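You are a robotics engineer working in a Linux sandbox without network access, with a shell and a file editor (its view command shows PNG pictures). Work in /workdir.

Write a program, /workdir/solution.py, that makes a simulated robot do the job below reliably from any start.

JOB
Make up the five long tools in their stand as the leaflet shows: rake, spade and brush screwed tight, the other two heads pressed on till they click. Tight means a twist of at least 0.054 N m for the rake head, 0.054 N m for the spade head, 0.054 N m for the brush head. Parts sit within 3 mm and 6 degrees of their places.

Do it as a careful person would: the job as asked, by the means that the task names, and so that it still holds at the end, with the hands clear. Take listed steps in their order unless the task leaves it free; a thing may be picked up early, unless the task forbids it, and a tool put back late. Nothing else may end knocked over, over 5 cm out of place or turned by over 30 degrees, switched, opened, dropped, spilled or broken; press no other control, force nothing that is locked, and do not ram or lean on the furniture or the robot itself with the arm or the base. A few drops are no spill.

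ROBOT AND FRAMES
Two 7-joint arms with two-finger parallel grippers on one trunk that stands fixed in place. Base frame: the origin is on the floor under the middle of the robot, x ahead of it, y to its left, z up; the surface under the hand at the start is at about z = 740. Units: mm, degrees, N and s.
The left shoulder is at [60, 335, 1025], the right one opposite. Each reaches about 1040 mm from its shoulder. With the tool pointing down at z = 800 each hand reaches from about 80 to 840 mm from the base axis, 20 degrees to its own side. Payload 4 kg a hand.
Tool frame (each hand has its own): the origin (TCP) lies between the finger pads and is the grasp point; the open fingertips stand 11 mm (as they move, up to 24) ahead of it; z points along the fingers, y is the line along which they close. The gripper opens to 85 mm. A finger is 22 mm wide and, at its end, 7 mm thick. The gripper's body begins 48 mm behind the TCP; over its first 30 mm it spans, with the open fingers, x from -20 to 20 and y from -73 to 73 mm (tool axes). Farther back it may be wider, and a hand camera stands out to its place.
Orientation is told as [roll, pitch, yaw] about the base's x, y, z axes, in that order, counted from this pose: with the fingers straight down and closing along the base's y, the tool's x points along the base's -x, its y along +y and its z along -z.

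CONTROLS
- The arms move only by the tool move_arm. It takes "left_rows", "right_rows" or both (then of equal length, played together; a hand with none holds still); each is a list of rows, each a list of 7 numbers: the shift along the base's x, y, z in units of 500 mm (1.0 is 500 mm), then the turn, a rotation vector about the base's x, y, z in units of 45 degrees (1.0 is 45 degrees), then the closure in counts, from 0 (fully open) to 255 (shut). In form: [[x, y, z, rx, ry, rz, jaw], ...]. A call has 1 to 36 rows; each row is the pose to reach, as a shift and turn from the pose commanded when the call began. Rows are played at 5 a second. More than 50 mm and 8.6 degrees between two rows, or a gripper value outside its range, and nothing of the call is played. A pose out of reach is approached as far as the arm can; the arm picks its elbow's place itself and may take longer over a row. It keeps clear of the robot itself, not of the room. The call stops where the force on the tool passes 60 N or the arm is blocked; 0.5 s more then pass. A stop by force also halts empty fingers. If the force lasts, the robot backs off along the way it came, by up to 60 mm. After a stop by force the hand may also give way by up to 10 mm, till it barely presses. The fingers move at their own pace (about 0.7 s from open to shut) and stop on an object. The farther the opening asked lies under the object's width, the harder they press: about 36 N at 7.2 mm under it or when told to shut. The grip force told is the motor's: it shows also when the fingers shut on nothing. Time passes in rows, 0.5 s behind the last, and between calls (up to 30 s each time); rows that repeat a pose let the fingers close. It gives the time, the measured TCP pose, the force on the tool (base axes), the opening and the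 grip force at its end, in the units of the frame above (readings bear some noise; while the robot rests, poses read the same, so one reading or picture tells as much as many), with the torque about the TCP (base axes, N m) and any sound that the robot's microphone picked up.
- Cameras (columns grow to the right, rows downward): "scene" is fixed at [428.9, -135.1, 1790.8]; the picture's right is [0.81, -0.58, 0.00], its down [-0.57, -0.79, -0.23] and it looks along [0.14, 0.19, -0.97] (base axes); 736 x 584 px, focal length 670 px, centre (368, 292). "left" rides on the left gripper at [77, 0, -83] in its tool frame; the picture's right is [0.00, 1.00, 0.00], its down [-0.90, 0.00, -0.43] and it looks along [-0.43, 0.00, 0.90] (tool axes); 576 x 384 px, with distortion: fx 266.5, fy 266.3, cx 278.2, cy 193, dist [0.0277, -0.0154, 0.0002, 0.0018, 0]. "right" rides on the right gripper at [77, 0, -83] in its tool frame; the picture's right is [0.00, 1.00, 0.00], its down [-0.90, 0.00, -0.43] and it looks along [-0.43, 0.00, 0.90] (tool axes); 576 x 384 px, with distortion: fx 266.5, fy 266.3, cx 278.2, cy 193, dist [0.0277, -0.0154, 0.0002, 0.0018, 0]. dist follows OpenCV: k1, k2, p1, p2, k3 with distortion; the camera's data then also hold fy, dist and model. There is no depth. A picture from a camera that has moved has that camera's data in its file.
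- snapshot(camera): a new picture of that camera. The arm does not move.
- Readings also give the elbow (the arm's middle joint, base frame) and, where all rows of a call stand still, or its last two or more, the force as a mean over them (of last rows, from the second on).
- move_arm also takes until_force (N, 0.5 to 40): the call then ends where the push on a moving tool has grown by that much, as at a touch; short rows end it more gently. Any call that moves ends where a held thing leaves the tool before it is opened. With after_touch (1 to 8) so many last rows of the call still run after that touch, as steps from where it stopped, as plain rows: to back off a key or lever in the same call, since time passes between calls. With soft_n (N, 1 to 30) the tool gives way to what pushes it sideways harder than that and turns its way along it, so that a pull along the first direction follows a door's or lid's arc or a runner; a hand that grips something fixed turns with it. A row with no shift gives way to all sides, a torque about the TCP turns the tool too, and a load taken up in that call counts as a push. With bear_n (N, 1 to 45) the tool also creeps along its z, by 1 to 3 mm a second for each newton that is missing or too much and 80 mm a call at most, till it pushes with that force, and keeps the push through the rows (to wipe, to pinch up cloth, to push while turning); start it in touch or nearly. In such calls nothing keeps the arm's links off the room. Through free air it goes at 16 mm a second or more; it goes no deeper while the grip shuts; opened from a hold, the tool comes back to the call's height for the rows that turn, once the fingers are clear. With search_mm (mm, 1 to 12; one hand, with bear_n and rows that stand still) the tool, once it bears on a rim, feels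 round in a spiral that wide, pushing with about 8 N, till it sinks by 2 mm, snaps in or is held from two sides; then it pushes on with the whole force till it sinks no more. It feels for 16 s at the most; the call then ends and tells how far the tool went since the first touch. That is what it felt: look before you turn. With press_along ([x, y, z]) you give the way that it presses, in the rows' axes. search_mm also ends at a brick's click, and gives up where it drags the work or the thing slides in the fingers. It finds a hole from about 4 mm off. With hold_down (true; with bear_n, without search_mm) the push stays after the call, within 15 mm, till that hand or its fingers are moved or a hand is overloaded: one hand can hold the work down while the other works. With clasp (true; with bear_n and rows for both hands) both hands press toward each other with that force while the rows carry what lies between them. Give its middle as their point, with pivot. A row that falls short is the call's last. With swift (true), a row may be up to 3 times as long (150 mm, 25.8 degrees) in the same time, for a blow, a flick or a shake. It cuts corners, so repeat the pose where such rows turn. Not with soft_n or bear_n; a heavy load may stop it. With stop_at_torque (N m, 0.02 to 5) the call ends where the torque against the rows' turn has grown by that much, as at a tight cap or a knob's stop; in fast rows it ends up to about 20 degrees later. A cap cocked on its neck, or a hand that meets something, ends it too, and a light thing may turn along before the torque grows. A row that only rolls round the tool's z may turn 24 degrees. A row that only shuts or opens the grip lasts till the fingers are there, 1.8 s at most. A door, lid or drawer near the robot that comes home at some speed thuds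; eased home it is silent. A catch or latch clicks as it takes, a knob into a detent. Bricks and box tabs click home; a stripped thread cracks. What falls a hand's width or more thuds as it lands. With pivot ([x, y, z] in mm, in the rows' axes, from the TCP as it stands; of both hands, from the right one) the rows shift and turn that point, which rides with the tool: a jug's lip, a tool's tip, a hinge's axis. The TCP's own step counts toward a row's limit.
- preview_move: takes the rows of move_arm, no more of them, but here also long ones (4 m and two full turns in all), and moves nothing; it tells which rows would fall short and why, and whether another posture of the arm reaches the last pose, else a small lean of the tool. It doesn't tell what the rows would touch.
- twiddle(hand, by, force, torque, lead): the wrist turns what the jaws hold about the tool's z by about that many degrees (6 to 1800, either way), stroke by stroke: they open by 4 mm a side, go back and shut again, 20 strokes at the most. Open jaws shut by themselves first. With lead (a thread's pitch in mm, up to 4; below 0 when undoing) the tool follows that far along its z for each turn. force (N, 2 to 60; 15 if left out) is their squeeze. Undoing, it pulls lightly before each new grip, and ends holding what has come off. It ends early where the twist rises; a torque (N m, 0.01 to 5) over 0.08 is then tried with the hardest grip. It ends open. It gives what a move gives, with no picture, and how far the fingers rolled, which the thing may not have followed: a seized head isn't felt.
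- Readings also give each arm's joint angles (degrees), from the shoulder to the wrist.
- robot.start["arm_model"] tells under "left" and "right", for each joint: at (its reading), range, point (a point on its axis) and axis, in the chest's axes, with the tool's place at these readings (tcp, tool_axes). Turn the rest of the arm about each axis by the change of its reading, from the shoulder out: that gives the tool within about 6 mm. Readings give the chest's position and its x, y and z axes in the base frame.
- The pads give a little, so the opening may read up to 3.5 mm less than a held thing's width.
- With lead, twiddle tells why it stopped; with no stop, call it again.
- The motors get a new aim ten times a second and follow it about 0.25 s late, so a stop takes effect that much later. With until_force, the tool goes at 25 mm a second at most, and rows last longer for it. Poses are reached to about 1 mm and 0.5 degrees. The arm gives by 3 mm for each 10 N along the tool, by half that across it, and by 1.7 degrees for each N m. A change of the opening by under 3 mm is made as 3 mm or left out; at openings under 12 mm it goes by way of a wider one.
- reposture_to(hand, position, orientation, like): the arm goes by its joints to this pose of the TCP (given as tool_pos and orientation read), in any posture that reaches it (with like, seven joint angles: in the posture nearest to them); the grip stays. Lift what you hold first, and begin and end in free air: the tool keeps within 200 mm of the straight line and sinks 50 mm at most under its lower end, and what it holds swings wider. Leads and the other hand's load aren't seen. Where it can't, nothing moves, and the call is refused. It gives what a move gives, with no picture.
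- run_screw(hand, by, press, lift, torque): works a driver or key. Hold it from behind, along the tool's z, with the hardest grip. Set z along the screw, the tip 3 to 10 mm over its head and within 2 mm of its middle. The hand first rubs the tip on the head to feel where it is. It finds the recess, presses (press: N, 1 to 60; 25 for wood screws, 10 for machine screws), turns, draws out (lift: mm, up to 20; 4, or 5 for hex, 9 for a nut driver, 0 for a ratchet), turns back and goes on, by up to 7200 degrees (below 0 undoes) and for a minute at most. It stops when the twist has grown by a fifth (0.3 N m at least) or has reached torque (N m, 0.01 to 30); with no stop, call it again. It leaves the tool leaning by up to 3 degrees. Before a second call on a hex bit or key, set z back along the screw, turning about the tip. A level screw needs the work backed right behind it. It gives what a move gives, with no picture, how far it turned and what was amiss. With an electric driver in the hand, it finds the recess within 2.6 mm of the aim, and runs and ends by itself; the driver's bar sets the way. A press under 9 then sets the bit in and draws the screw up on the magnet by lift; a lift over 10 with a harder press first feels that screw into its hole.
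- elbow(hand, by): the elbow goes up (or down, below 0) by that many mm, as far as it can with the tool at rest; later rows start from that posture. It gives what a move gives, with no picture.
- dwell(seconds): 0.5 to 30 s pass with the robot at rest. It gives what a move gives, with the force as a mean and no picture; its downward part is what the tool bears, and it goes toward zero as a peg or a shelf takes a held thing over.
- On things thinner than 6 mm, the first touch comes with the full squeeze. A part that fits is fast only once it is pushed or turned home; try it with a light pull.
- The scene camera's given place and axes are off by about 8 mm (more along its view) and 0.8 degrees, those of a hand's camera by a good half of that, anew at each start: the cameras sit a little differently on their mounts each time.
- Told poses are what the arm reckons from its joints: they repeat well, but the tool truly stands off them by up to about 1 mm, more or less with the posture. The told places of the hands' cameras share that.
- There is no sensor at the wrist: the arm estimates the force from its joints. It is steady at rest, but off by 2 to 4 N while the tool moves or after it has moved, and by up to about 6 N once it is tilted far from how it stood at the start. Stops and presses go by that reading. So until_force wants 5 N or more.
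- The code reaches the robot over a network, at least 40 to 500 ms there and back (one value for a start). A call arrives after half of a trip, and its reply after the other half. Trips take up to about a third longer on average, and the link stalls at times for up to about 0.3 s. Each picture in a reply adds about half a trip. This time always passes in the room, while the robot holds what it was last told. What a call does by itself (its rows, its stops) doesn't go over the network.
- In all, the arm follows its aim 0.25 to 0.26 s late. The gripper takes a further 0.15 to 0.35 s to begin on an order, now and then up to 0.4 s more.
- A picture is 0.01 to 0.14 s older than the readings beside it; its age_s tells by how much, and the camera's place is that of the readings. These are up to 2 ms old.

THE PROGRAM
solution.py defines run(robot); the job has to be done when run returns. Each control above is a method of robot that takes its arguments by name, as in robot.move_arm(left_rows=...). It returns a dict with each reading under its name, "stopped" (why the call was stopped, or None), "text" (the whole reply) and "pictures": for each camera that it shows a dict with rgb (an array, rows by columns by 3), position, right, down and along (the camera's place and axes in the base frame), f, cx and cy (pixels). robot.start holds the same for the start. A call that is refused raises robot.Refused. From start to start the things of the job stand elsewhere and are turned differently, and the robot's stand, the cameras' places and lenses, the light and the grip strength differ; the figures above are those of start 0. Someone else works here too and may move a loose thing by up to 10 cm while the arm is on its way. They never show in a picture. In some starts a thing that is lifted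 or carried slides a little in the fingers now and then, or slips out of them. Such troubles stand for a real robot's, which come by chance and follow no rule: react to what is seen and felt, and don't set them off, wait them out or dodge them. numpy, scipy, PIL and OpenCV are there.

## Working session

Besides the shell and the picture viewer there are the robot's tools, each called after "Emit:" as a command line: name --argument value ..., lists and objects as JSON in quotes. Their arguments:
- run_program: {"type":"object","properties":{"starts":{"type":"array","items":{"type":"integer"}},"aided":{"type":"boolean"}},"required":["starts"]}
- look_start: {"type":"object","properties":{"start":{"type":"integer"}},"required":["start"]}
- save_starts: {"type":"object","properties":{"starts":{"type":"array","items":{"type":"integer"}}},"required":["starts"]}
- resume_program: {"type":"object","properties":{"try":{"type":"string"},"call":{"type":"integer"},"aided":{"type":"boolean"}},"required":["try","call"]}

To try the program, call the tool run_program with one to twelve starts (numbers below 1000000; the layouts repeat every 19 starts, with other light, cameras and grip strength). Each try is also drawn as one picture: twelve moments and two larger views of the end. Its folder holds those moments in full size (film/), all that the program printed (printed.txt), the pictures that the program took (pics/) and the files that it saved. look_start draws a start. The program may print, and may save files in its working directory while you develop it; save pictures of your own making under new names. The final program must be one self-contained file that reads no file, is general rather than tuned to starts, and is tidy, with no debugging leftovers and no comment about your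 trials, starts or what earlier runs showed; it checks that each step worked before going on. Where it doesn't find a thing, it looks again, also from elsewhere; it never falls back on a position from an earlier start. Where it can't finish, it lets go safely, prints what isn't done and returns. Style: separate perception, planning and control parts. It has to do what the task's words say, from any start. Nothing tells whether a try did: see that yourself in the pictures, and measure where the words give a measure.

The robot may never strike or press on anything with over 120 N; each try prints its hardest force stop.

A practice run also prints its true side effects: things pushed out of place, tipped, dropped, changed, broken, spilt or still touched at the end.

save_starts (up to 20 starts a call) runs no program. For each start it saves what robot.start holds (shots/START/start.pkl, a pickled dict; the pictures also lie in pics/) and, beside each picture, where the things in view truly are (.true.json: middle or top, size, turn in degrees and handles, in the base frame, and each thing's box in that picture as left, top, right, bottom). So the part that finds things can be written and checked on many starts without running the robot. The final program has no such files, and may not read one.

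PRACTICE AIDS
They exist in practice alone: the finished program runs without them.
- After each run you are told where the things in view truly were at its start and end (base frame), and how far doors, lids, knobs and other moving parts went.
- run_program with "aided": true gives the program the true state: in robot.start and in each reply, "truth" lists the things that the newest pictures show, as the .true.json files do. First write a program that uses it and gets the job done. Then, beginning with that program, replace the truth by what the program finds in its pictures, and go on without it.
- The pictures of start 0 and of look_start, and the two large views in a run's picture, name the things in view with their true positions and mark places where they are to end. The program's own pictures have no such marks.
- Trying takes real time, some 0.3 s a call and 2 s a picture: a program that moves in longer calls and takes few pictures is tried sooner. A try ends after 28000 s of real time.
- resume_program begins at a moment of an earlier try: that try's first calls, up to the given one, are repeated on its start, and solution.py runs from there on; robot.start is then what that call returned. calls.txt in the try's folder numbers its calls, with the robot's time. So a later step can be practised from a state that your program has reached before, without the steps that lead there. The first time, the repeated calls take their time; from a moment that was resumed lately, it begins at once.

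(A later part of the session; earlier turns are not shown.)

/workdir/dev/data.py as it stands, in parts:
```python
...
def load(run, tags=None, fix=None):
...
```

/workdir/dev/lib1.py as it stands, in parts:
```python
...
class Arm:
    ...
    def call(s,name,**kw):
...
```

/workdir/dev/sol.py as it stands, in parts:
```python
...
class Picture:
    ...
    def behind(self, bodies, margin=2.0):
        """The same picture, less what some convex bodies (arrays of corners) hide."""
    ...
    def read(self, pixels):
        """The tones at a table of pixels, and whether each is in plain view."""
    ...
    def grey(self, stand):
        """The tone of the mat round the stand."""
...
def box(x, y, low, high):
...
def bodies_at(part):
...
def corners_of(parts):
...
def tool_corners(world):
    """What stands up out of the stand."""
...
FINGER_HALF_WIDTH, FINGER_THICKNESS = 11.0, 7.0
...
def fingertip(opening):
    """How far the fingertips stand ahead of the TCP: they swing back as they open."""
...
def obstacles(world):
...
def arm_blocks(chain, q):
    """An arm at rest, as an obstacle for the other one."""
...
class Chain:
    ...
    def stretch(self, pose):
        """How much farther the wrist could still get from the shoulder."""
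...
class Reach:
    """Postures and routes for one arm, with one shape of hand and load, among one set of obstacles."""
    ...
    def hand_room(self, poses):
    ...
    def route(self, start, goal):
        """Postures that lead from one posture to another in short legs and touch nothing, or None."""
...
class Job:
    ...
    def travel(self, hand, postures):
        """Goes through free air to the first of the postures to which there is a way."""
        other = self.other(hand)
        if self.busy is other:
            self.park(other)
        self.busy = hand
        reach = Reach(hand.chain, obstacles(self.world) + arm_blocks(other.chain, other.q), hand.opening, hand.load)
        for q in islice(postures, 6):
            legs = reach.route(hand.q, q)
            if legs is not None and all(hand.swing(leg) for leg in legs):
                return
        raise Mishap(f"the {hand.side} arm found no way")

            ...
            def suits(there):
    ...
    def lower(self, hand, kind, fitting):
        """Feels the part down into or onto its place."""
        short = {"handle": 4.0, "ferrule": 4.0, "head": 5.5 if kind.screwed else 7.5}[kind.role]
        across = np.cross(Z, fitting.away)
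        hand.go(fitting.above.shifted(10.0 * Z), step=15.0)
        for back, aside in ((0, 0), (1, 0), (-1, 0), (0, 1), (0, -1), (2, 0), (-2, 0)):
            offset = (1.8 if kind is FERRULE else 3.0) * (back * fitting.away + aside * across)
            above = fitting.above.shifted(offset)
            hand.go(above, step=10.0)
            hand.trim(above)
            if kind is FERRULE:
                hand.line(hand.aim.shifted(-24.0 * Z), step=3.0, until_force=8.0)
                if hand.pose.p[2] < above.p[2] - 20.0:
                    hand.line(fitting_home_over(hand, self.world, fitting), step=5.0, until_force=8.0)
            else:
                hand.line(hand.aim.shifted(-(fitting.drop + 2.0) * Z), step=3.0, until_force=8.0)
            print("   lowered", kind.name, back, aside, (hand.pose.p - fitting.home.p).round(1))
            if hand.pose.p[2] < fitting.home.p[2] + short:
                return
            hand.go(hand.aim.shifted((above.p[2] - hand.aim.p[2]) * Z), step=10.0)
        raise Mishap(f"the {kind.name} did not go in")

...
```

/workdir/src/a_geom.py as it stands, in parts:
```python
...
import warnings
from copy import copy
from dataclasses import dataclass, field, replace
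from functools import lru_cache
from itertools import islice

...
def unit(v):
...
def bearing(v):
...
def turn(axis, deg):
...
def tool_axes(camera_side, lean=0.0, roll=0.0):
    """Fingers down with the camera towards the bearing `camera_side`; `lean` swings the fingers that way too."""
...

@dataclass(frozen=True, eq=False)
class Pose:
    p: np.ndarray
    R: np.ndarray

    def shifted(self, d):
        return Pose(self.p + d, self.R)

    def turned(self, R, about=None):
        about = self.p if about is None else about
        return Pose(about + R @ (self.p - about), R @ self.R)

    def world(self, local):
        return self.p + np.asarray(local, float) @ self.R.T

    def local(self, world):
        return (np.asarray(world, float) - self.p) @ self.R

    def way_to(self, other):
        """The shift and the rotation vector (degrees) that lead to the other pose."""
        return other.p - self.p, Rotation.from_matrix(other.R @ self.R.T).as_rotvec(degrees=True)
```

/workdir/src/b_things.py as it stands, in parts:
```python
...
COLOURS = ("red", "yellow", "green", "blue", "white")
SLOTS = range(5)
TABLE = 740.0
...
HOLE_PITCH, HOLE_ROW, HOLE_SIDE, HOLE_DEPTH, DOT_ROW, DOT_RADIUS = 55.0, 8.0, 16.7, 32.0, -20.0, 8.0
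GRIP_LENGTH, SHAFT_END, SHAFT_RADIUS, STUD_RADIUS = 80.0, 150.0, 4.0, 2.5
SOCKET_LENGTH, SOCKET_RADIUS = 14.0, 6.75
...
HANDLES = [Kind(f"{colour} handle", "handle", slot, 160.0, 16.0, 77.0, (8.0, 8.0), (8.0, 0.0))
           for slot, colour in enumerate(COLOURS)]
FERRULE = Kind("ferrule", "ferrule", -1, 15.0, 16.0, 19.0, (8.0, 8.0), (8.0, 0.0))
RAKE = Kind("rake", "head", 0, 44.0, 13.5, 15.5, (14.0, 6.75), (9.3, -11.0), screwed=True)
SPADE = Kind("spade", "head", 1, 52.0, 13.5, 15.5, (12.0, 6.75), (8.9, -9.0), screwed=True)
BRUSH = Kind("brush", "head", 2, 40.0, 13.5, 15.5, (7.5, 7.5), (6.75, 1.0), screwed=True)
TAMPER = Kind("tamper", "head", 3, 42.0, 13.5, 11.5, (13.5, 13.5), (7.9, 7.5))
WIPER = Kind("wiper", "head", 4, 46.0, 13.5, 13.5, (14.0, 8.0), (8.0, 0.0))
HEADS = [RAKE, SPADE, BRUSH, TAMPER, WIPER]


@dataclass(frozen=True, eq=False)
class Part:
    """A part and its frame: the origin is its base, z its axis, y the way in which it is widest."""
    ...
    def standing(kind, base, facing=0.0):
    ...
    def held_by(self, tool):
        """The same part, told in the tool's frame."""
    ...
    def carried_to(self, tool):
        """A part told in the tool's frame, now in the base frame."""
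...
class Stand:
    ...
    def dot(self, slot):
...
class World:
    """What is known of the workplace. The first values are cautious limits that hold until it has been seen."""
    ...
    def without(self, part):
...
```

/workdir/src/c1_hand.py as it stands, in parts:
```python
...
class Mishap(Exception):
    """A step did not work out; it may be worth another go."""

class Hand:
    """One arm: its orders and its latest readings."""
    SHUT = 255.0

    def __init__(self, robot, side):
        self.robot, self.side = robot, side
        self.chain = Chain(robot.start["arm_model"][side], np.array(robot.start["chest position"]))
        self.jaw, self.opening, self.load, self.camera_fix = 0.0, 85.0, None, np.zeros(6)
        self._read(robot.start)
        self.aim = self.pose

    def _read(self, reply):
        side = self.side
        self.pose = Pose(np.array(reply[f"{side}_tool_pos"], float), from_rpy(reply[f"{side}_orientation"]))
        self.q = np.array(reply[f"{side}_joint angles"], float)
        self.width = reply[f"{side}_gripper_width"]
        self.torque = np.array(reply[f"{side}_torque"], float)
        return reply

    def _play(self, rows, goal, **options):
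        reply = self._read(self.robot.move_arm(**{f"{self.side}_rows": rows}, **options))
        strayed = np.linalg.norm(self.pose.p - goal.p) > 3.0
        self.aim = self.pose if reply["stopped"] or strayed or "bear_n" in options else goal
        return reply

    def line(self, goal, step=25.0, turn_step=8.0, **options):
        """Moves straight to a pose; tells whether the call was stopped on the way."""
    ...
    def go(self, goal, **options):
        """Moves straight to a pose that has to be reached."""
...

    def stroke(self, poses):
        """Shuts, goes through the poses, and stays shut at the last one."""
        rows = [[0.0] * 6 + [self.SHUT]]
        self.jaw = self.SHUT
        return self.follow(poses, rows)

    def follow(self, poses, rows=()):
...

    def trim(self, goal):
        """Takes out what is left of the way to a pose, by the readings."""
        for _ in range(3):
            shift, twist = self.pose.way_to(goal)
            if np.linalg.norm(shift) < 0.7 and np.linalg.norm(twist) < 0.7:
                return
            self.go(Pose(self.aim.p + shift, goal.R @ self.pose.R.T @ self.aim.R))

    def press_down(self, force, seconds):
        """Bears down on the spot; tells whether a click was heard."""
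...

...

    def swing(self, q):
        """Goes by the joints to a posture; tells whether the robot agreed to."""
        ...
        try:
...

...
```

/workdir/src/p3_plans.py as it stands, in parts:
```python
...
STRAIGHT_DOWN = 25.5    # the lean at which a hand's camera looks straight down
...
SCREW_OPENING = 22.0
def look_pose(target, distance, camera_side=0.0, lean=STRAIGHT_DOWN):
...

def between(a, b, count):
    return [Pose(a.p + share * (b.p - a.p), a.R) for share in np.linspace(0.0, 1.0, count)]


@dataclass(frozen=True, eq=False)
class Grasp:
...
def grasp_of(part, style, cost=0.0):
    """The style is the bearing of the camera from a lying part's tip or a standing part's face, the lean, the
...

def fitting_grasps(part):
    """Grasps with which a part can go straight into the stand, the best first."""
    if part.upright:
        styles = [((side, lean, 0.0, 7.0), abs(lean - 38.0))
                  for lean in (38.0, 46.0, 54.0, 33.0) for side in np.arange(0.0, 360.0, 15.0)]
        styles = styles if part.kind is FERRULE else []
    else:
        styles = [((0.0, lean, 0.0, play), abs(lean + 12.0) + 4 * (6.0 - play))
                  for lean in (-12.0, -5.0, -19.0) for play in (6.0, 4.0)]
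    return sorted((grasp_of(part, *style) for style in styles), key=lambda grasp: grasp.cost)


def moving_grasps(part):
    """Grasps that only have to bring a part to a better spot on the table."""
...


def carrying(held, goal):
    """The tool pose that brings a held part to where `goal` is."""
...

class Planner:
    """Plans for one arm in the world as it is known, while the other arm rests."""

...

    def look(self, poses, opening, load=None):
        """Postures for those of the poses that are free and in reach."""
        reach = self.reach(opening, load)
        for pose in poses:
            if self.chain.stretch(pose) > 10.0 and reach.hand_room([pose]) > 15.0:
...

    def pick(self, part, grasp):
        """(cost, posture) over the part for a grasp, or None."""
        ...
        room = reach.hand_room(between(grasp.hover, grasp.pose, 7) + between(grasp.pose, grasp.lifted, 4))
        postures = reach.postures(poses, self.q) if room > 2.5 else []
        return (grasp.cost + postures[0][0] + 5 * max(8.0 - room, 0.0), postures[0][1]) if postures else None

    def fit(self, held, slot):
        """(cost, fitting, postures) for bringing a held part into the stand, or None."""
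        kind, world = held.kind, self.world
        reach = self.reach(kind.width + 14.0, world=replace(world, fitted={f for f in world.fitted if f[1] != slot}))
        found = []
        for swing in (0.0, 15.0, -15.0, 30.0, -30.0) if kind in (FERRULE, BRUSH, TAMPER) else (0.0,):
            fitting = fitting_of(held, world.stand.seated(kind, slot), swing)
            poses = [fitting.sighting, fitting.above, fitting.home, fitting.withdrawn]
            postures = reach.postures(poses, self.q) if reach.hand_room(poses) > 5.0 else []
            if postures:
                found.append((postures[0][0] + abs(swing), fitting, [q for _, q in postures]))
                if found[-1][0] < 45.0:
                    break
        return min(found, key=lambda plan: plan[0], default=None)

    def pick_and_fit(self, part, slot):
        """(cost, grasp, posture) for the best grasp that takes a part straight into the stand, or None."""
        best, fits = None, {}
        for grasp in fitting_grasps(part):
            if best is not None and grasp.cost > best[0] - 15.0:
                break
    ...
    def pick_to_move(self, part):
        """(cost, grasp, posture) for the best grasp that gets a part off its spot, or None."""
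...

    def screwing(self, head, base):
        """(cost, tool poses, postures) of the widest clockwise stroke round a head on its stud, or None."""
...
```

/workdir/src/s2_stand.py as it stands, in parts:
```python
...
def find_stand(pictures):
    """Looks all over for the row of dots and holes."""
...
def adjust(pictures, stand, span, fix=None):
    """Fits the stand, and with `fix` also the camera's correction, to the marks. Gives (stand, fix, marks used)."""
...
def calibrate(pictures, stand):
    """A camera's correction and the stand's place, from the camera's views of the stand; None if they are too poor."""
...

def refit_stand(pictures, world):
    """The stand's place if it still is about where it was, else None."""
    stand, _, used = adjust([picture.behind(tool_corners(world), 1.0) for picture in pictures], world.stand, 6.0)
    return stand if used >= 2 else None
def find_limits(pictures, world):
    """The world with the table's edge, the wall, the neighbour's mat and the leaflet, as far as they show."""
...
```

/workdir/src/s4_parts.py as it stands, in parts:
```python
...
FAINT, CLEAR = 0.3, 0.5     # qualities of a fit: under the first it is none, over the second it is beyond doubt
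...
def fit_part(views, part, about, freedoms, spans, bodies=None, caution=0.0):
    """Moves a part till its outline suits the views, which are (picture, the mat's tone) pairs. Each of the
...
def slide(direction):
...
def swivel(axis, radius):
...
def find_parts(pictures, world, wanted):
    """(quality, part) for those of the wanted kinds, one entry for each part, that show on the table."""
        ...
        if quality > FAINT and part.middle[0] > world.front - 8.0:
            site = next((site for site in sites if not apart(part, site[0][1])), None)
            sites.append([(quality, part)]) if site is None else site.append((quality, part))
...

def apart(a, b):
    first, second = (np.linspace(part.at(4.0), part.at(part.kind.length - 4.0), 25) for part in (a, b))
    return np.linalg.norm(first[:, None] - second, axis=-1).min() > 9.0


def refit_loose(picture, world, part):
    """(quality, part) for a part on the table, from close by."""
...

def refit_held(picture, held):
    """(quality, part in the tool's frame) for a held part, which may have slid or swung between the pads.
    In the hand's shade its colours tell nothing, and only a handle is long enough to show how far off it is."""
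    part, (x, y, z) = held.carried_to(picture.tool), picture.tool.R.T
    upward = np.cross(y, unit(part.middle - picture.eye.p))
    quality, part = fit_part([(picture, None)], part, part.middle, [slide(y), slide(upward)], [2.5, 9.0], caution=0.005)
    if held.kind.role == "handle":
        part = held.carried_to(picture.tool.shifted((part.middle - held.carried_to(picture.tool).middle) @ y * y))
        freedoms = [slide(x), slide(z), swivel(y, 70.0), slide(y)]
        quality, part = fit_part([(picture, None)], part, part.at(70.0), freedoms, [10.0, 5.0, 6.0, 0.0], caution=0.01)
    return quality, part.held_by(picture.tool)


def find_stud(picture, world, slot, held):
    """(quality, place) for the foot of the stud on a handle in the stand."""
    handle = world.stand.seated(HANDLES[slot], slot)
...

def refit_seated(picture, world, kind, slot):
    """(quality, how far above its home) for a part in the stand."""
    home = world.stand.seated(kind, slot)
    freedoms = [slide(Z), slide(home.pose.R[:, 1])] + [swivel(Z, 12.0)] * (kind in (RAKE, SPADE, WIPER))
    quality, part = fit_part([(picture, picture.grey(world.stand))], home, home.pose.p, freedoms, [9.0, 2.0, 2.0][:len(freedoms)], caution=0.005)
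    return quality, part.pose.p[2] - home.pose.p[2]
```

View /workdir/dev/a.png

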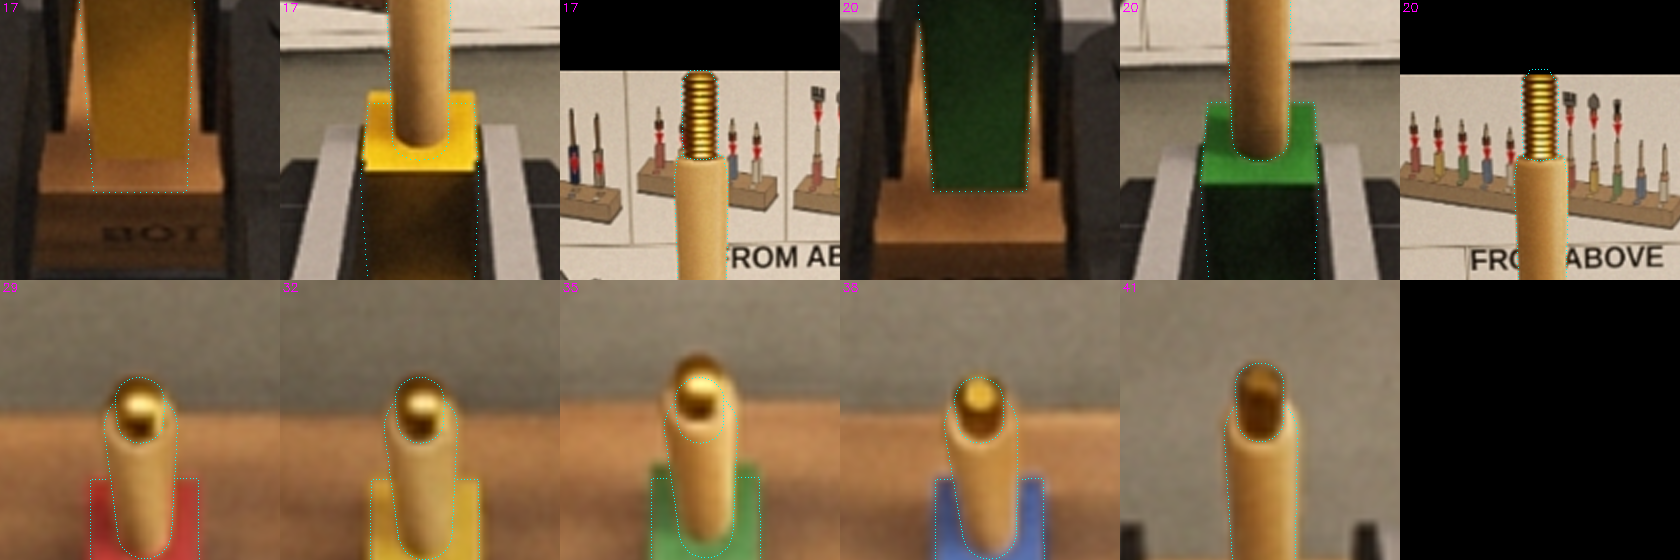

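```bash
cd /workdir/src; python - <<'E'
s=open('s4_parts.py').read()
a=s.index('def refit_held'); b=s.index('def refit_seated')
s=s[:a]+'''def refit_held(picture, held):
    """(quality, part in the tool's frame) for a held part, which may have slid or swung between the pads.
    In the hand's shade its colours tell nothing, and only a handle is long enough to show how far off it is."""
    part, (x, y, z), views = held.carried_to(picture.tool), picture.tool.R.T, [(picture, None)]
    upward = np.cross(y, unit(part.middle - picture.eye.p))
    quality, seen = fit_part(views, part, part.middle, [slide(y), slide(upward)], [2.5, 9.0], caution=0.005)
    if part.kind.role == "handle":
        part = Part(part.kind, part.pose.shifted((seen.middle - part.middle) @ y * y))
        bodies = bodies_at(part) + [(COLOURS[part.kind.slot], part.pose.world(box(8.0, 8.0, GRIP_LENGTH, GRIP_LENGTH)))]
        freedoms = [slide(x), slide(z), swivel(y, 70.0), slide(y)]
        quality, seen = fit_part(views, part, part.at(70.0), freedoms, [10.0, 5.0, 6.0, 0.0], bodies, caution=0.01)
    return quality, seen.held_by(picture.tool)


'''+s[b:]
a=s.index('def refit_seated')
s=s[:a]+'''def refit_seated(picture, world, kind, slot):
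    """(quality, how far above its home) for a part in the stand; a blade may face any way."""
    home = world.stand.seated(kind, slot)
    views, freedoms = [(picture, picture.grey(world.stand))], [slide(Z), slide(home.pose.R[:, 1])]
    fits = [fit_part(views, Part.standing(kind, home.pose.p, world.stand.inward + facing), home.pose.p, freedoms,
                     [9.0, 2.0], caution=0.005) for facing in (range(0, 180, 20) if kind in (RAKE, SPADE) else [0])]
    quality, part = max(fits, key=lambda fit: fit[0])
    return quality, part.pose.p[2] - home.pose.p[2]
'''
open('s4_parts.py','w').write(s)

s=open('p3_plans.py').read()
s=s.replace('''def between(a, b, count):
    return [Pose(a.p + share * (b.p - a.p), a.R) for share in np.linspace(0.0, 1.0, count)]
''','''def between(a, b, count):
    shift, twist = a.way_to(b)
    return [Pose(a.p + share * shift, Rotation.from_rotvec(share * twist, degrees=True).as_matrix() @ a.R)
            for share in np.linspace(0.0, 1.0, count)]
''')
a=s.index('def fitting_grasps'); b=s.index('def moving_grasps')
s=s[:a]+'''def fitting_grasps(part):
    """Grasps with which a part can go straight into the stand, the best first."""
    if part.upright:
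        styles = [((side, lean, 0.0, play), abs(lean - 38.0) + 4 * (7.0 - play))
                  for lean in (38.0, 46.0, 54.0, 33.0) for side in np.arange(0.0, 360.0, 15.0) for play in (7.0, 4.0)]
    else:
        styles = [((0.0, lean, askew, play), abs(lean + 12.0) + 4 * (6.0 - play))
                  for lean in (-12.0, -5.0, -19.0) for play in (6.0, 4.0) for askew in (0.0, 180.0)[:1 + (part.kind is FERRULE)]]
    return sorted((grasp_of(part, *style) for style in styles), key=lambda grasp: grasp.cost)


'''+s[b:]
a=s.index('@dataclass(frozen=True, eq=False)\nclass Fitting'); b=s.index('class Planner')
s=s[:a]+'''@dataclass(frozen=True, eq=False)
class Fitting:
    """The tool poses of a part's way into the stand."""
    home: Pose
    drop: float         # how far above its home the part is clear of the stand and the handle
    away: np.ndarray    # the level way back from the stand
    swing: float

    @staticmethod
    def of(held, seated, swing):
        seated = Part(seated.kind, seated.pose.turned(turn(Z, swing)))
        drop = {"handle": HOLE_DEPTH, "ferrule": HANDLES[0].length - GRIP_LENGTH, "head": 10.0}[seated.kind.role]
        return Fitting(carrying(held, seated), drop, -seated.pose.R[:, 0], swing)

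    @property
    def above(self):
        return self.home.shifted((self.drop + 6.0) * Z)

    @property
    def entry(self):
        return self.above.shifted(10.0 * Z)

    @property
    def approach(self):
        return self.entry.shifted(55.0 * self.away)

    @property
    def withdrawn(self):
        return self.home.shifted(60.0 * self.away + 15.0 * Z)

    def sighting(self, dot, distance):
        """From here the camera sees both the held part and the marks on the stand."""
        lean = np.degrees(np.arccos(-self.home.R[2, 2]))
        return look_pose(dot, distance, bearing(-self.away), min(lean, 62.0))


@dataclass(frozen=True, eq=False)
class Stroke:
    """A clockwise swing of the level hand round the socket of a head."""
    axis: np.ndarray
    first: float
    last: float

    @property
    def angle(self):
        return self.first - self.last

    def at(self, share):
        R = tool_axes(self.first - share * self.angle, 78.0)
        return Pose(self.axis + 2.0 * Z - R[:, 2] * (fingertip(2 * SOCKET_RADIUS) - 8.0), R)

    def through(self, start, end):
        count = int(np.ceil(abs(end - start) * self.angle / 8.0))
        return [self.at(share) for share in np.linspace(start, end, count + 1)[1:]]

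    @property
    def entry(self):
        return self.at(0.5).shifted(-55.0 * self.at(0.5).R[:, 2])


'''+s[b:]
a=s.index('    def fit(self, held, slot):'); b=s.index('    def pick_and_fit')
s=s[:a]+'''    def fit(self, held, slot):
        """(cost, fitting, postures to sight it from) for bringing a held part into the stand, or None."""
        kind, world = held.kind, self.world
        near = self.reach(kind.width + 14.0, world=replace(world, fitted={f for f in world.fitted if f[1] != slot}))
        laden, found = self.reach(kind.width, held), []
        for swing in (0.0, 15.0, -15.0, 30.0, -30.0) if kind in (FERRULE, BRUSH, TAMPER) else (0.0,):
            fitting = Fitting.of(held, world.stand.seated(kind, slot), swing)
            poses = [fitting.approach, fitting.above, fitting.home, fitting.withdrawn]
            for distance in (215.0, 250.0, 290.0) if near.hand_room(poses) > 5.0 else ():
                sighting = fitting.sighting(world.stand.dot(slot), distance)
                clear = laden.hand_room([sighting]) > 12.0 and laden.hand_room(between(sighting, poses[0], 6)) > 5.0
                postures = near.postures([sighting, *poses], self.q) if clear else []
                if postures:
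                    found.append((postures[0][0] + abs(swing), fitting, [q for _, q in postures]))
                    break
            if found and found[-1][0] < 45.0:
                break
        return min(found, key=lambda plan: plan[0], default=None)

'''+s[b:]
a=s.index('    def screwing(')
s=s[:a]+'''    def screwing(self, head):
        """(cost, stroke, postures at its entry) for the widest stroke round a head on its stud, or None."""
        world, axis = self.world, self.world.stand.seated(head, head.slot).pose.p
        reach = self.reach(SCREW_OPENING, world=replace(world, fitted={f for f in world.fitted if f[1] != head.slot}))
        sides = world.stand.inward + np.arange(50.0, -51.0, -5.0)
        poses = [Stroke(axis, side, side).at(0.0) for side in sides]
        free = [reach.hand_room([pose]) > 6.0 and self.chain.stretch(pose) > 10.0 for pose in poses]
        strokes = [Stroke(axis, sides[a], sides[b]) for a in range(len(sides)) for b in range(a + 6, len(sides))
                   if all(free[a:b + 1])]
        for stroke in sorted(strokes, key=lambda stroke: -stroke.angle):
            postures = reach.postures([stroke.entry, *map(stroke.at, (0.5, 0.0, 0.5, 1.0))], self.q)
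            if postures:
                return postures[0][0] - stroke.angle, stroke, [q for _, q in postures]
        return None
'''
open('p3_plans.py','w').write(s)

s=open('c1_hand.py').read()
s=s.replace('''        self.torque = np.array(reply[f"{side}_torque"], float)
''','''        self.force, self.torque = (np.array(reply[f"{side}_{name}"], float) for name in ("wrist_force", "torque"))
        self.heard = str(reply.get("heard"))
''')
s=s.replace(''' or strayed or "bear_n" in options else goal''',''' or strayed else goal''')
a=s.index('    def stroke('); b=s.index('    def trim(')
s=s[:a]+'''    def follow(self, *legs):
        """Goes through legs in one call. Each is an opening, which is set first, and the poses that come after."""
        rows, pose = [], self.aim
        for opening, poses in legs:
            self.opening, jaw, self.jaw = opening, self.jaw, jaw_for(opening)
            for pose in [pose] * (jaw != self.jaw) + poses + poses[-1:]:
                shift, twist = self.aim.way_to(pose)
                rows.append([*(shift / 500), *(twist / 45), self.jaw])
        if self._play(rows, pose)["stopped"] or np.linalg.norm(self.pose.p - pose.p) > 5.0:
            raise Mishap(f"the {self.side} hand did not get where it should")

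'''+s[b:]
a=s.index('    def press_down('); b=s.index('    def swing(')
s=s[:a]+'''    def sink(self, depth, force, step=3.0):
        """Goes down till it meets that force; tells whether it did."""
        return self.line(self.aim.shifted(-depth * Z), step=step, until_force=force)

    def open(self, opening):
        self.opening, self.load = opening, None
        self._set_jaw(jaw_for(opening))

    def shut(self):
        self._set_jaw(jaw_for(0.0))
        self.opening = self.width

    def _set_jaw(self, jaw):
        if jaw != self.jaw:
            self.jaw = jaw
            self._play([[0.0] * 6 + [jaw]], self.aim)

    def holds(self, kind):
        return -3.6 < self.width - kind.width < 2.5

    def twist_about(self, axis):
        """The torque that the hand reads about an upright axis through a point, in N m."""
        self._read(self.robot.dwell(seconds=0.5))
        return self.torque[2] + np.cross(self.pose.p - axis, self.force)[2] / 1000

'''+s[b:]
s=s.replace('''class Hand:
    """One arm: its orders and its latest readings."""
    SHUT = 255.0
''','''def jaw_for(opening):
    return float(np.interp(opening, [0.0, 18.5, 38.5, 85.0], [255.0, 200.0, 140.0, 0.0]))


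class Hand:
    """One arm: its orders and its latest readings."""
''')
open('c1_hand.py','w').write(s)
E
cat > c2_job.py <<'E'


# ======================================================================================================
# Control: both arms in the workplace
# ======================================================================================================

class Crew:
    """The two arms, of which one works at a time, and what they know of the workplace."""

    def __init__(self, robot):
        self.hands = self.left, self.right = Hand(robot, "left"), Hand(robot, "right")
        self.world, self.busy, self.rests = World(), None, {}
        for hand in self.hands:
            poses = [Pose(np.array([500.0, hand.chain.shoulder[1] * share, 1120.0]), tool_axes(0.0))
                     for share in (0.95, 0.8)]
            self.rests[hand] = next(Planner(hand.chain, hand.q, self.world).look(poses))

    def other(self, hand):
        return self.left if hand is self.right else self.right

    def planner(self, hand, world=None):
        other = self.other(hand)
        return Planner(hand.chain, hand.q, world or self.world, arm_blocks(other.chain, self.rests[other]))

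    def best(self, plan_with):
        """The cheaper of the two hands' plans, with the hand in place of the cost, or None."""
        plans = [(plan_with(self.planner(hand)), hand) for hand in self.hands]
        plans = [(plan[0] + 15.0 * (hand is not self.busy), hand, *plan[1:]) for plan, hand in plans if plan]
        return min(plans, key=lambda plan: plan[0])[1:] if plans else None

    def travel(self, hand, postures):
        """Goes through free air to the first of the postures to which there is a way."""
        other = self.other(hand)
        if self.busy is other:
            self.park(other)
        self.busy = hand
        reach = Reach(hand.chain, obstacles(self.world) + arm_blocks(other.chain, other.q), hand.opening, hand.load)
        for q in islice(postures, 8):
            legs = reach.route(hand.q, q)
            if legs is not None and all(hand.swing(leg) for leg in legs):
                return
        raise Mishap(f"the {hand.side} arm found no way")

    def park(self, hand):
        self.travel(hand, [self.rests[hand]])
        self.busy = None

    def look(self, poses, hand=None):
        """A picture from the first of the poses that the hand, or else either hand, can get to."""
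        if hand is None:
            hands = sorted(self.hands, key=lambda hand: hand is not self.busy)
            hand = next((hand for hand in hands if any(True for _ in self.planner(hand).look(poses))), hands[0])
        self.travel(hand, self.planner(hand).look(poses))
        hand.open(85.0)
        return hand.picture()

    # ---- finding things

    def look_round(self, turn_number=0):
        """Each hand's pictures of the mat from above; every other time from other spots."""
        near, far, middle, wide = [(480.0, 720.0, 40.0, 260.0), (550.0, 790.0, -50.0, 230.0),
                                   (440.0, 650.0, 130.0, 250.0)][turn_number % 3]
        views = {}
        for hand in sorted(self.hands, key=lambda hand: hand is not self.busy):
            outer = min(middle + wide * np.sign(hand.chain.shoulder[1]), self.world.wall - 150.0)
            spots = [(near, outer), (far, outer), (far if hand is self.left else near, middle)]
            views[hand] = [self.look([look_pose(np.array([x, y, TABLE]), height, 0.0, lean) for height in (350.0, 400.0)
                                      for lean in (STRAIGHT_DOWN, 18.0, 33.0, 10.0, 40.0)], hand) for x, y in spots]
        return views

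    def locate_stand(self):
        """Looks round till the stand is found; gives the pictures."""
        for turn_number in range(3):
            views = self.look_round(turn_number)
            stand = find_stand(views[self.left] + views[self.right])
            if stand is not None:
                self.world.stand = stand
                return views
        raise Mishap("the stand is nowhere to be seen")

    def survey(self):
        """Finds the stand, the cameras' true places, the bounds of the workplace and the parts."""
        for hand in self.hands:
            self.park(hand)
        views = self.locate_stand()
        pictures = views[self.left] + views[self.right]
        self.world = find_limits(pictures, self.world)
        for hand in sorted(self.hands, key=lambda hand: hand is not self.busy):
            stand = self.world.stand
            close = [self.look([look_pose(stand.top, distance, stand.inward + side * share, lean)
                                for distance in (210.0, 250.0) for share in (1.0, 0.7, 0.4)], hand)
                     for side, lean in ((-55.0, 35.0), (0.0, 68.0), (55.0, 35.0))]
            calibration = calibrate(views[hand] + close, stand)
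            if calibration is None:
                raise Mishap(f"the {hand.side} camera did not get a good view of the stand")
            hand.camera_fix, self.world.stand = calibration
        self.world = find_limits(pictures, self.world)
        self.locate_parts(pictures)

    def locate_parts(self, pictures):
        """Finds the parts that are not in the stand: doubtful ones from close by, missing ones from elsewhere."""
        wanted = [kind for panel in LEAFLET for kind, slot in panel if (kind.role, slot) not in self.world.fitted]
        visited, turn_numbers = [np.zeros(3)], [1, 2]
        while True:
            found = find_parts(pictures, self.world, wanted)
            self.world.loose = [part for _, part in found]
            doubtful = [part.middle for quality, part in found
                        if quality < CLEAR and np.linalg.norm(visited - part.middle, axis=1).min() > 50.0]
            if doubtful and len(visited) < 10:
                visited.append(doubtful[0])
                poses = [look_pose(doubtful[0], distance, side, lean) for distance in (230.0, 300.0, 370.0)
                         for side in (0.0, 40.0, -40.0) for lean in (STRAIGHT_DOWN, 12.0, 40.0)]
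                with suppress(Mishap):
                    pictures = pictures + [self.look(poses)]
            elif len(found) < len(wanted) and turn_numbers:
                pictures = sum(self.look_round(turn_numbers.pop(0)).values(), pictures)
            else:
                return

    def inspect(self, kind, slot, hand=None):
        """Looks at a part's place in the stand; gives how far above its home the part is, or None if it is not there."""
        for side in (0.0, 25.0):
            stand = self.world.stand
            picture = self.look([look_pose(stand.hole(slot) + 55.0 * Z, distance, stand.inward + side * way, lean)
                                 for distance in (235.0, 270.0) for way in (1, -1) for lean in (62.0, 54.0, 70.0)], hand)
            stand = refit_stand(picture, self.world)
            if stand is None:
                raise Mishap("the stand is not where it was")
            self.world.stand = stand
            quality, height = refit_seated(picture, self.world, kind, slot)
            if quality > FAINT and -3.0 < height < 8.0:
                self.world.fitted.add((kind.role, slot))
                return height
        self.world.fitted.discard((kind.role, slot))
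        return None

    # ---- taking and putting down

    def pick(self, part, hand, grasp, posture):
        """Has a close look at a part, lifts it, and sees that it is well held."""
        name = part.kind.name
        self.travel(hand, [posture])
        hand.open(grasp.opening)
        quality, seen = refit_loose(hand.picture(), self.world, part)
        if quality < 0.4:
            raise Mishap(f"the {name} is not where it was")
        self.world.loose = self.world.without(part).loose + [seen]
        grasp = grasp_of(seen, grasp.style)
        if self.planner(hand).pick(seen, grasp, 1.0) is None:
            raise Mishap(f"the {name} lies otherwise than planned for")
        near = grasp.pose.shifted(-30.0 * grasp.pose.R[:, 2])
        hand.go(grasp.hover)
        hand.go(near, step=15.0)
        hand.trim(near)
        if hand.line(hand.aim.shifted(grasp.pose.p - near.p), step=5.0, until_force=9.0):
            hand.go(grasp.hover)
            raise Mishap(f"the fingers met something at the {name}")
        hand.shut()
        if hand.holds(part.kind):
            hand.load, hand.grasp, self.world = grasp.held, grasp, self.world.without(seen)
            hand.go(grasp.lifted, step=12.0)
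            quality, held = refit_held(hand.picture(), hand.load)
            if hand.holds(part.kind) and quality > CLEAR:
                hand.load = held
                return
        self.set_down(hand, grasp)
        raise Mishap(f"the fingers did not get the {name} as they should")

    def set_down(self, hand, grasp):
        """Lowers what the hand holds to the table, lets go and backs off."""
        if hand.width > 2.0 and hand.pose.p[2] > grasp.pose.p[2] + 2.0:
            hand.line(grasp.pose, step=4.0, until_force=8.0)
        hand.open(max(grasp.opening, hand.width + 8.0))
        hand.go(grasp.hover, step=15.0)

    def put_down(self, hand, suits):
        """Lays the held part on a free spot, if possible on one that suits."""
        planner = self.planner(hand)
        spots = chain(planner.put_down(hand.grasp, suits), planner.put_down(hand.grasp, lambda part: True))
        for part, grasp, posture in islice(spots, 5):
            if hand.holds(part.kind):
                with suppress(NoWay):
                    self.travel(hand, [posture])
                    self.set_down(hand, grasp)
                    self.world.loose.append(part)
                    return
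        raise Mishap("the part could not be put down")


# ======================================================================================================
# Control: the job
# ======================================================================================================

THREAD_TURNS, TIGHT = 4, 0.054
FEELING = [(0, 0), (1, 0), (-1, 0), (0, 1), (0, -1), (2, 0), (-2, 0), (1, 1), (1, -1), (-1, 1), (-1, -1), (3, 0), (-3, 0)]


class Job(Crew):
    def __init__(self, robot):
        super().__init__(robot)
        self.step, self.done = None, set()

    def run(self):
        try:
            self.persist(self.survey, recover=self.let_go)
            with suppress(GivenUp):
                self.persist(self.clear_the_way)
            for panel in LEAFLET:
                self.persist(lambda: self.work_through(panel), tries=10)
        except GivenUp:
            print("Giving up.")
        finally:
            self.finish()

    def persist(self, action, recover=None, tries=4):
        """Does something; after each mishap, takes stock and goes on."""
        for number in range(tries):
            try:
                if number:
                    (recover or self.take_stock)()
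                return action()
            except Mishap as mishap:
                print(f"Setback: {mishap}.")
        raise GivenUp

    def let_go(self):
        """Gets the working hand empty and out into free air."""
        hand = self.busy
        if hand is None:
            return
        reach = Reach(hand.chain, obstacles(self.world), hand.opening, hand.load)
        if hand.load is not None and hand.width > 2.0:
            if reach.hand_room([hand.pose]) < 5.0:
                hand.go(hand.aim.shifted(45.0 * Z), step=10.0)
            self.put_down(hand, self.fits_later)
        else:
            hand.open(max(hand.width, SCREW_OPENING))
            if reach.hand_room([hand.pose]) < 10.0:
                hand.go(hand.aim.shifted(-55.0 * hand.aim.R[:, 2]), step=15.0)

    def take_stock(self):
        self.let_go()
        views = self.locate_stand()
        if self.step is not None:
            self.inspect(*self.step)
        self.locate_parts(views[self.left] + views[self.right])

    def finish(self):
        for action in (self.let_go, self.drop_load, *(partial(self.park, hand) for hand in self.hands)):
            with suppress(Mishap):
                action()
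        missing = [f"the {kind.name} at the {COLOURS[slot]} dot" for panel in LEAFLET for kind, slot in panel
                   if (kind, slot) not in self.done]
        print("Not done: " + ", ".join(missing) + "." if missing else "All five tools are made up.")

    def drop_load(self):
        """As a last resort, sets a held part down on whatever is below it."""
        hand = self.busy
        if hand is not None and hand.load is not None:
            while hand.pose.p[2] > TABLE + 25.0 and not hand.sink(min(hand.pose.p[2] - TABLE - 20.0, 150.0), 8.0, 5.0):
                if hand.aim is hand.pose:
                    break
            hand.open(40.0)
            hand.go(hand.aim.shifted(-55.0 * hand.aim.R[:, 2]), step=15.0)

    # ---- the order of work

    def fits_later(self, part):
        """Whether a part could be fitted from where it is when its turn comes."""
        number = next(n for n, panel in enumerate(LEAFLET) if part.kind in dict(panel))
        slot = 2 if part.kind is FERRULE else part.kind.slot
        left = [other for other in self.world.loose if any(other.kind in dict(panel) for panel in LEAFLET[number + 1:])]
        handles = {("handle", other) for other in SLOTS if other != slot or number > 0}
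        later = replace(self.world, loose=left + [part], fitted=self.world.fitted | handles)
        return any(self.planner(hand, later).pick_and_fit(part, slot) for hand in self.hands)

    def move_one_of(self, parts):
        """Brings one of the parts to a better spot; tells whether a hand could get at any."""
        for part in parts:
            plan = self.best(lambda planner: planner.pick_to_move(part))
            if plan is not None:
                self.pick(part, *plan)
                self.put_down(plan[0], self.fits_later)
                return True
        return False

    def clear_the_way(self):
        """Brings out the parts that would be out of reach once the handles stand."""
        awkward = [part for part in self.world.loose if not self.fits_later(part)]
        while self.move_one_of(awkward):
            awkward = [part for part in awkward if part in self.world.loose]

    def work_through(self, panel):
        """Does the steps of one panel of the leaflet, in whichever order their parts can be got at."""
        for _ in range(3 * len(panel)):
            steps = [step for step in panel if step not in self.done]
            if not steps:
                return
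            if not any(self.make_up(*step) for step in steps):
                parts = [part for part in self.world.loose if part.kind in dict(steps)]
                if not parts:
                    raise Mishap(f"the {steps[0][0].name} is nowhere to be seen")
                hindering = sorted(self.world.loose, key=lambda other: gap_between(other, parts[0]))[1:2]
                if not self.move_one_of(parts + hindering):
                    raise Mishap(f"no hand can get at the {parts[0].kind.name}")
        raise Mishap("the work is not getting on")

    def make_up(self, kind, slot):
        """Does one step of the leaflet; tells whether there was a way to."""
        if (kind.role, slot) not in self.world.fitted:
            hole = self.world.stand.hole(slot)
            parts = sorted((p for p in self.world.loose if p.kind is kind), key=lambda p: np.linalg.norm(p.middle - hole))
            plans = ((part, self.best(lambda planner: planner.pick_and_fit(part, slot))) for part in parts)
            part, plan = next(((part, plan) for part, plan in plans if plan is not None), (None, None))
            if plan is None:
                return False
            self.step = None
            self.pick(part, *plan)
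            self.step = kind, slot
            self.fit(plan[0], kind, slot)
        self.step = kind, slot
        if kind.screwed:
            self.screw(kind)
        height = self.inspect(kind, slot)
        if height is not None and height > 2.5 and kind in (TAMPER, WIPER):
            self.press_on_top(kind)
            height = self.inspect(kind, slot)
        if height is None or height > 2.5:
            raise Mishap(f"the {kind.name} is not home")
        self.done.add(self.step)
        return True

    # ---- fitting

    def fit(self, hand, kind, slot):
        """Takes the held part to the stand, measures both again, and puts it in."""
        plan = self.planner(hand).fit(hand.load, slot)
        if plan is None:
            raise Mishap(f"the {kind.name} cannot be fitted as it is held")
        self.travel(hand, plan[2])
        picture = hand.picture()
        quality, held = refit_held(picture, hand.load)
        if not hand.holds(kind) or quality < CLEAR:
            raise Mishap(f"the {kind.name} has slipped")
        stand = refit_stand(picture.behind(corners_of([held.carried_to(picture.tool)])), self.world)
        if stand is None:
            raise Mishap("the stand is not where it was")
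        hand.load, self.world.stand = held, stand
        fitting = Fitting.of(held, stand.seated(kind, slot), plan[1].swing)
        hand.go(fitting.approach, step=15.0, turn_step=5.0)
        hand.go(fitting.entry, step=15.0)
        self.lower(hand, kind, fitting)
        if kind in (TAMPER, WIPER):
            hand.sink(hand.pose.p[2] - fitting.home.p[2] + 6.0, 27.0, step=1.0)
        hand.open(kind.width + 10.0)
        self.world.fitted.add((kind.role, slot))
        hand.go(hand.aim.shifted(fitting.withdrawn.p - fitting.home.p), step=15.0)

    def lower(self, hand, kind, fitting):
        """Feels the part down into or onto its place, trying spots round the one that was seen."""
        depth, needed, pitch = {"handle": (14.0, 8.0, 1.7), "ferrule": (22.0, 16.0, 1.5),
                                "head": (11.0, 4.0 if kind.screwed else 2.6, 2.6)}[kind.role]
        rim, home = fitting.home.p[2] + fitting.drop, fitting.home
        for back, aside in FEELING:
            above = fitting.above.shifted(pitch * (back * fitting.away + aside * np.cross(Z, fitting.away)))
            hand.go(above, step=10.0)
            hand.trim(above)
            touched = hand.sink(6.0 + depth, 8.0)
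            if not hand.holds(kind):
                raise Mishap(f"the {kind.name} has slipped")
            if hand.pose.p[2] < rim - needed and (touched or kind.role != "head"):
                if kind.role != "head":
                    hand.sink(hand.pose.p[2] - home.p[2] + 1.0, 10.0, step=5.0)
                return
            hand.go(hand.aim.shifted((above.p[2] - hand.aim.p[2]) * Z), step=10.0)
        hand.go(fitting.entry)
        hand.go(fitting.approach)
        raise Mishap(f"the {kind.name} did not go in")

    def press_on_top(self, head):
        """Presses a head home with the side of the shut fingers."""
        plan = self.best(lambda planner: planner.pressing(head))
        if plan is None:
            raise Mishap(f"no hand can press on the {head.name}")
        hand, over, postures = plan
        self.travel(hand, postures)
        hand.shut()
        hand.go(over, step=10.0)
        hand.sink(24.0, 35.0, step=1.5)
        hand.go(over.shifted(30.0 * Z), step=10.0)

    def screw(self, head):
        """Turns a head stroke by stroke till it resists with the twist that is asked for."""
        plan = self.best(lambda planner: planner.screwing(head))
        if plan is None:
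            raise Mishap(f"no hand can turn the {head.name}")
        hand = plan[0]
        if self.inspect(head, head.slot, hand) is None:
            raise Mishap(f"the {head.name} is not on its stud")
        stroke = replace(plan[1], axis=self.world.stand.seated(head, head.slot).pose.p)
        hand.open(SCREW_OPENING)
        self.travel(hand, plan[2])
        hand.go(stroke.entry)
        hand.go(stroke.at(0.5), step=12.0)
        hand.follow((SCREW_OPENING, stroke.through(0.5, 0.0)))
        forth, back, firm = (0.0, stroke.through(0.0, 1.0)), (SCREW_OPENING, stroke.through(1.0, 0.0)), 0
        for turned in np.arange(1, (THREAD_TURNS + 2.5) * 360 / stroke.angle) * stroke.angle:
            if turned < THREAD_TURNS * 360 and turned % 360 > stroke.angle:
                hand.follow(forth, back)
                continue
            hand.follow(forth)
            gripped, twist = hand.holds(head), hand.twist_about(stroke.axis)
            hand.open(SCREW_OPENING)
            twist -= hand.twist_about(stroke.axis)
            note("twist", head.name, turned, round(twist, 3), hand.width)
            firm = firm + 1 if twist > TIGHT and turned > THREAD_TURNS * 360 else 0
            if firm == 2 or not gripped:
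                break
            hand.follow(back)
        hand.follow((SCREW_OPENING, stroke.through(float(firm == 2 or not gripped), 0.5)))
        hand.go(stroke.entry, step=15.0)
        if not gripped:
            raise Mishap(f"the {head.name} did not get tight")


def note(*what):
    pass


def run(robot):
    Job(robot).run()
E
python - <<'E'
s=open('a_geom.py').read()
s=s.replace("from copy import copy\n","from contextlib import suppress\nfrom copy import copy\n").replace("import lru_cache","import lru_cache, partial").replace("import islice","import chain, islice")
open('a_geom.py','w').write(s)
s=open('b_things.py').read()
s=s.replace('''HEADS = [RAKE, SPADE, BRUSH, TAMPER, WIPER]
''','''HEADS = [RAKE, SPADE, BRUSH, TAMPER, WIPER]
# The leaflet's panels, as lists of (kind of part, its slot in the stand).
LEAFLET = [list(zip(HANDLES, SLOTS)), [(FERRULE, slot) for slot in SLOTS],
           [(head, head.slot) for head in HEADS[:3]], [(head, head.slot) for head in HEADS[3:]]]
''')
open('b_things.py','w').write(s)
s=open('c1_hand.py').read()
s=s.replace('''def jaw_for''','''class NoWay(Mishap):
    """An arm found no way, and has not moved into anything."""


class GivenUp(Exception):
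    """There were too many mishaps."""


def jaw_for''').replace("self.jaw, self.opening, self.load, self.camera_fix = 0.0, 85.0, None, np.zeros(6)","self.jaw, self.opening, self.load, self.grasp, self.camera_fix = 0.0, 85.0, None, None, np.zeros(6)")
open('c1_hand.py','w').write(s)
s=open('c2_job.py').read()
s=s.replace('raise Mishap(f"the {hand.side} arm found no way")','raise NoWay(f"the {hand.side} arm found no way")')
open('c2_job.py','w').write(s)
s=open('s2_stand.py').read()
s=s.replace('''def refit_stand(pictures, world):''','''def refit_stand(picture, world):''').replace("adjust([picture.behind(tool_corners(world), 1.0) for picture in pictures], world.stand, 6.0)","adjust([picture.behind(tool_corners(world), 1.0)], world.stand, 7.0)")
open('s2_stand.py','w').write(s)
s=open('s4_parts.py').read()
s=s.replace('''def apart(a, b):
    first, second = (np.linspace(part.at(4.0), part.at(part.kind.length - 4.0), 25) for part in (a, b))
    return np.linalg.norm(first[:, None] - second, axis=-1).min() > 9.0
''','''def gap_between(a, b):
    """The least distance between the axes of two parts."""
    first, second = (np.linspace(part.at(4.0), part.at(part.kind.length - 4.0), 25) for part in (a, b))
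    return np.linalg.norm(first[:, None] - second, axis=-1).min()
''').replace("if not apart(part, site[0][1])","if gap_between(part, site[0][1]) < 9.0")
open('s4_parts.py','w').write(s)
s=open('p3_plans.py').read()
s=s.replace('''    def look(self, poses, opening, load=None):
        """Postures for those of the poses that are free and in reach."""
        reach = self.reach(opening, load)
''','''    def look(self, poses):
        """Postures for those of the poses that are in reach and free for the open hand."""
        reach = self.reach(85.0)
''')
s=s.replace("def pick(self, part, grasp):","def pick(self, part, grasp, margin=2.5):").replace("if room > 2.5 else []","if room > margin else []")
s+='''
    def pressing(self, head):
        """(cost, pose just over the head, postures higher up) for pressing on it with shut fingers, or None."""
        top = self.world.stand.seated(head, head.slot).at(head.length)
        for side in (0.0, 20.0, -20.0):
            R = tool_axes(self.world.stand.inward + side, 78.0)
            over = Pose(top + (FINGER_HALF_WIDTH + 12.0) * Z - R[:, 2] * (fingertip(0.0) - 3.0), R)
            postures = self.reach(85.0).postures([over.shifted(30.0 * Z), over], self.q)
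            if postures:
                return postures[0][0], over, [q for _, q in postures]
        return None
'''
open('p3_plans.py','w').write(s)
E
cd ../dev; python build.py; python - <<'E'
import json,glob
print(sorted(glob.glob('/workdir/shots/*')))
print(glob.glob('/workdir/shots/3/**',recursive=True))
t=json.load(open(glob.glob('/workdir/shots/3/**/*scene*.true.json',recursive=True)[0]))
print(t if len(str(t))<1500 else str(t)[:1500])
E
```

```text
1867 lines
['/workdir/shots/0', '/workdir/shots/1', '/workdir/shots/10', '/workdir/shots/11', '/workdir/shots/12', '/workdir/shots/13', '/workdir/shots/14', '/workdir/shots/15', '/workdir/shots/16', '/workdir/shots/17', '/workdir/shots/18', '/workdir/shots/2', '/workdir/shots/3', '/workdir/shots/4', '/workdir/shots/5', '/workdir/shots/6', '/workdir/shots/7', '/workdir/shots/8', '/workdir/shots/9']
['/workdir/shots/3/', '/workdir/shots/3/start.pkl', '/workdir/shots/3/pics', '/workdir/shots/3/pics/000_scene.png', '/workdir/shots/3/pics/000_left.json', '/workdir/shots/3/pics/000_left.png', '/workdir/shots/3/pics/000_scene.json', '/workdir/shots/3/pics/000_scene.true.json', '/workdir/shots/3/pics/000_right.true.json', '/workdir/shots/3/pics/000_right.png', '/workdir/shots/3/pics/000_left.true.json', '/workdir/shots/3/pics/000_right.json']
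{'time_s': 0.0, 'things': [{'name': 'tool stand', 'centre': [659.0, 61.0, 761.0], 'size': [294.0, 80.0, 42.0], 'yaw': -101.0, 'tilt': 0, 'foot_top_z': [740.0, 782.0], 'box': [341, 270, 530, 411]}, {'name': 'red tool handle', 'centre': [493.0, 50.0, 748.0], 'size': [16.0, 16.0, 160.0], 'yaw': -80.0, 'tilt': 90, 'foot_top_z': [740.0, 756.0], 'box': [358, 378, 404, 474]}, {'name': 'ferrule', 'centre': [559.0, 241.0, 747.0], 'size': [16.0, 16.0, 15.0], 'yaw': 118.0, 'tilt': 0, 'foot_top_z': [740.0, 755.0], 'box': [289, 333, 300, 347]}, {'name': 'yellow tool handle', 'centre': [487.0, 191.0, 748.0], 'size': [16.0, 16.0, 160.0], 'yaw': -96.0, 'tilt': 90, 'foot_top_z': [740.0, 756.0], 'box': [253, 350, 331, 427]}, {'name': 'ferrule', 'centre': [619.0, 311.0, 747.0], 'size': [16.0, 16.0, 15.0], 'yaw': 87.0, 'tilt': 0, 'foot_top_z': [740.0, 755.0], 'box': [274, 294, 284, 307]}, {'name': 'green tool handle', 'centre': [492.0, -16.0, 748.0], 'size': [16.0, 16.0, 160.0], 'yaw': -91.0, 'tilt': 90, 'foot_top_z': [740.0, 756.0], 'box': [393, 400, 455, 493]}, {'name': 'ferrule', 'centre': [526.0, 419.0, 747.0], 'size': [16.0, 16.0, 15.0], 'yaw': -45.0, 'tilt': 0, 'foot_top_z': [740.0, 755.0], 'box': [183, 306, 195, 319]}, {'name': 'blue tool handle', 'centre': [481.0, 148.0, 748.0], 'size': [16.0, 16.0, 160.0], 'yaw': -92.0, 'tilt': 90, 'foot_top_z': [740.0, 756.0], 'box': [280, 362, 350, 445]}, {'name': 'ferrule', 'centre': [455.0, 365.0, 747.0], 'size': [16.0, 16.0, 15.0], 'yaw': 161.0, 't
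```

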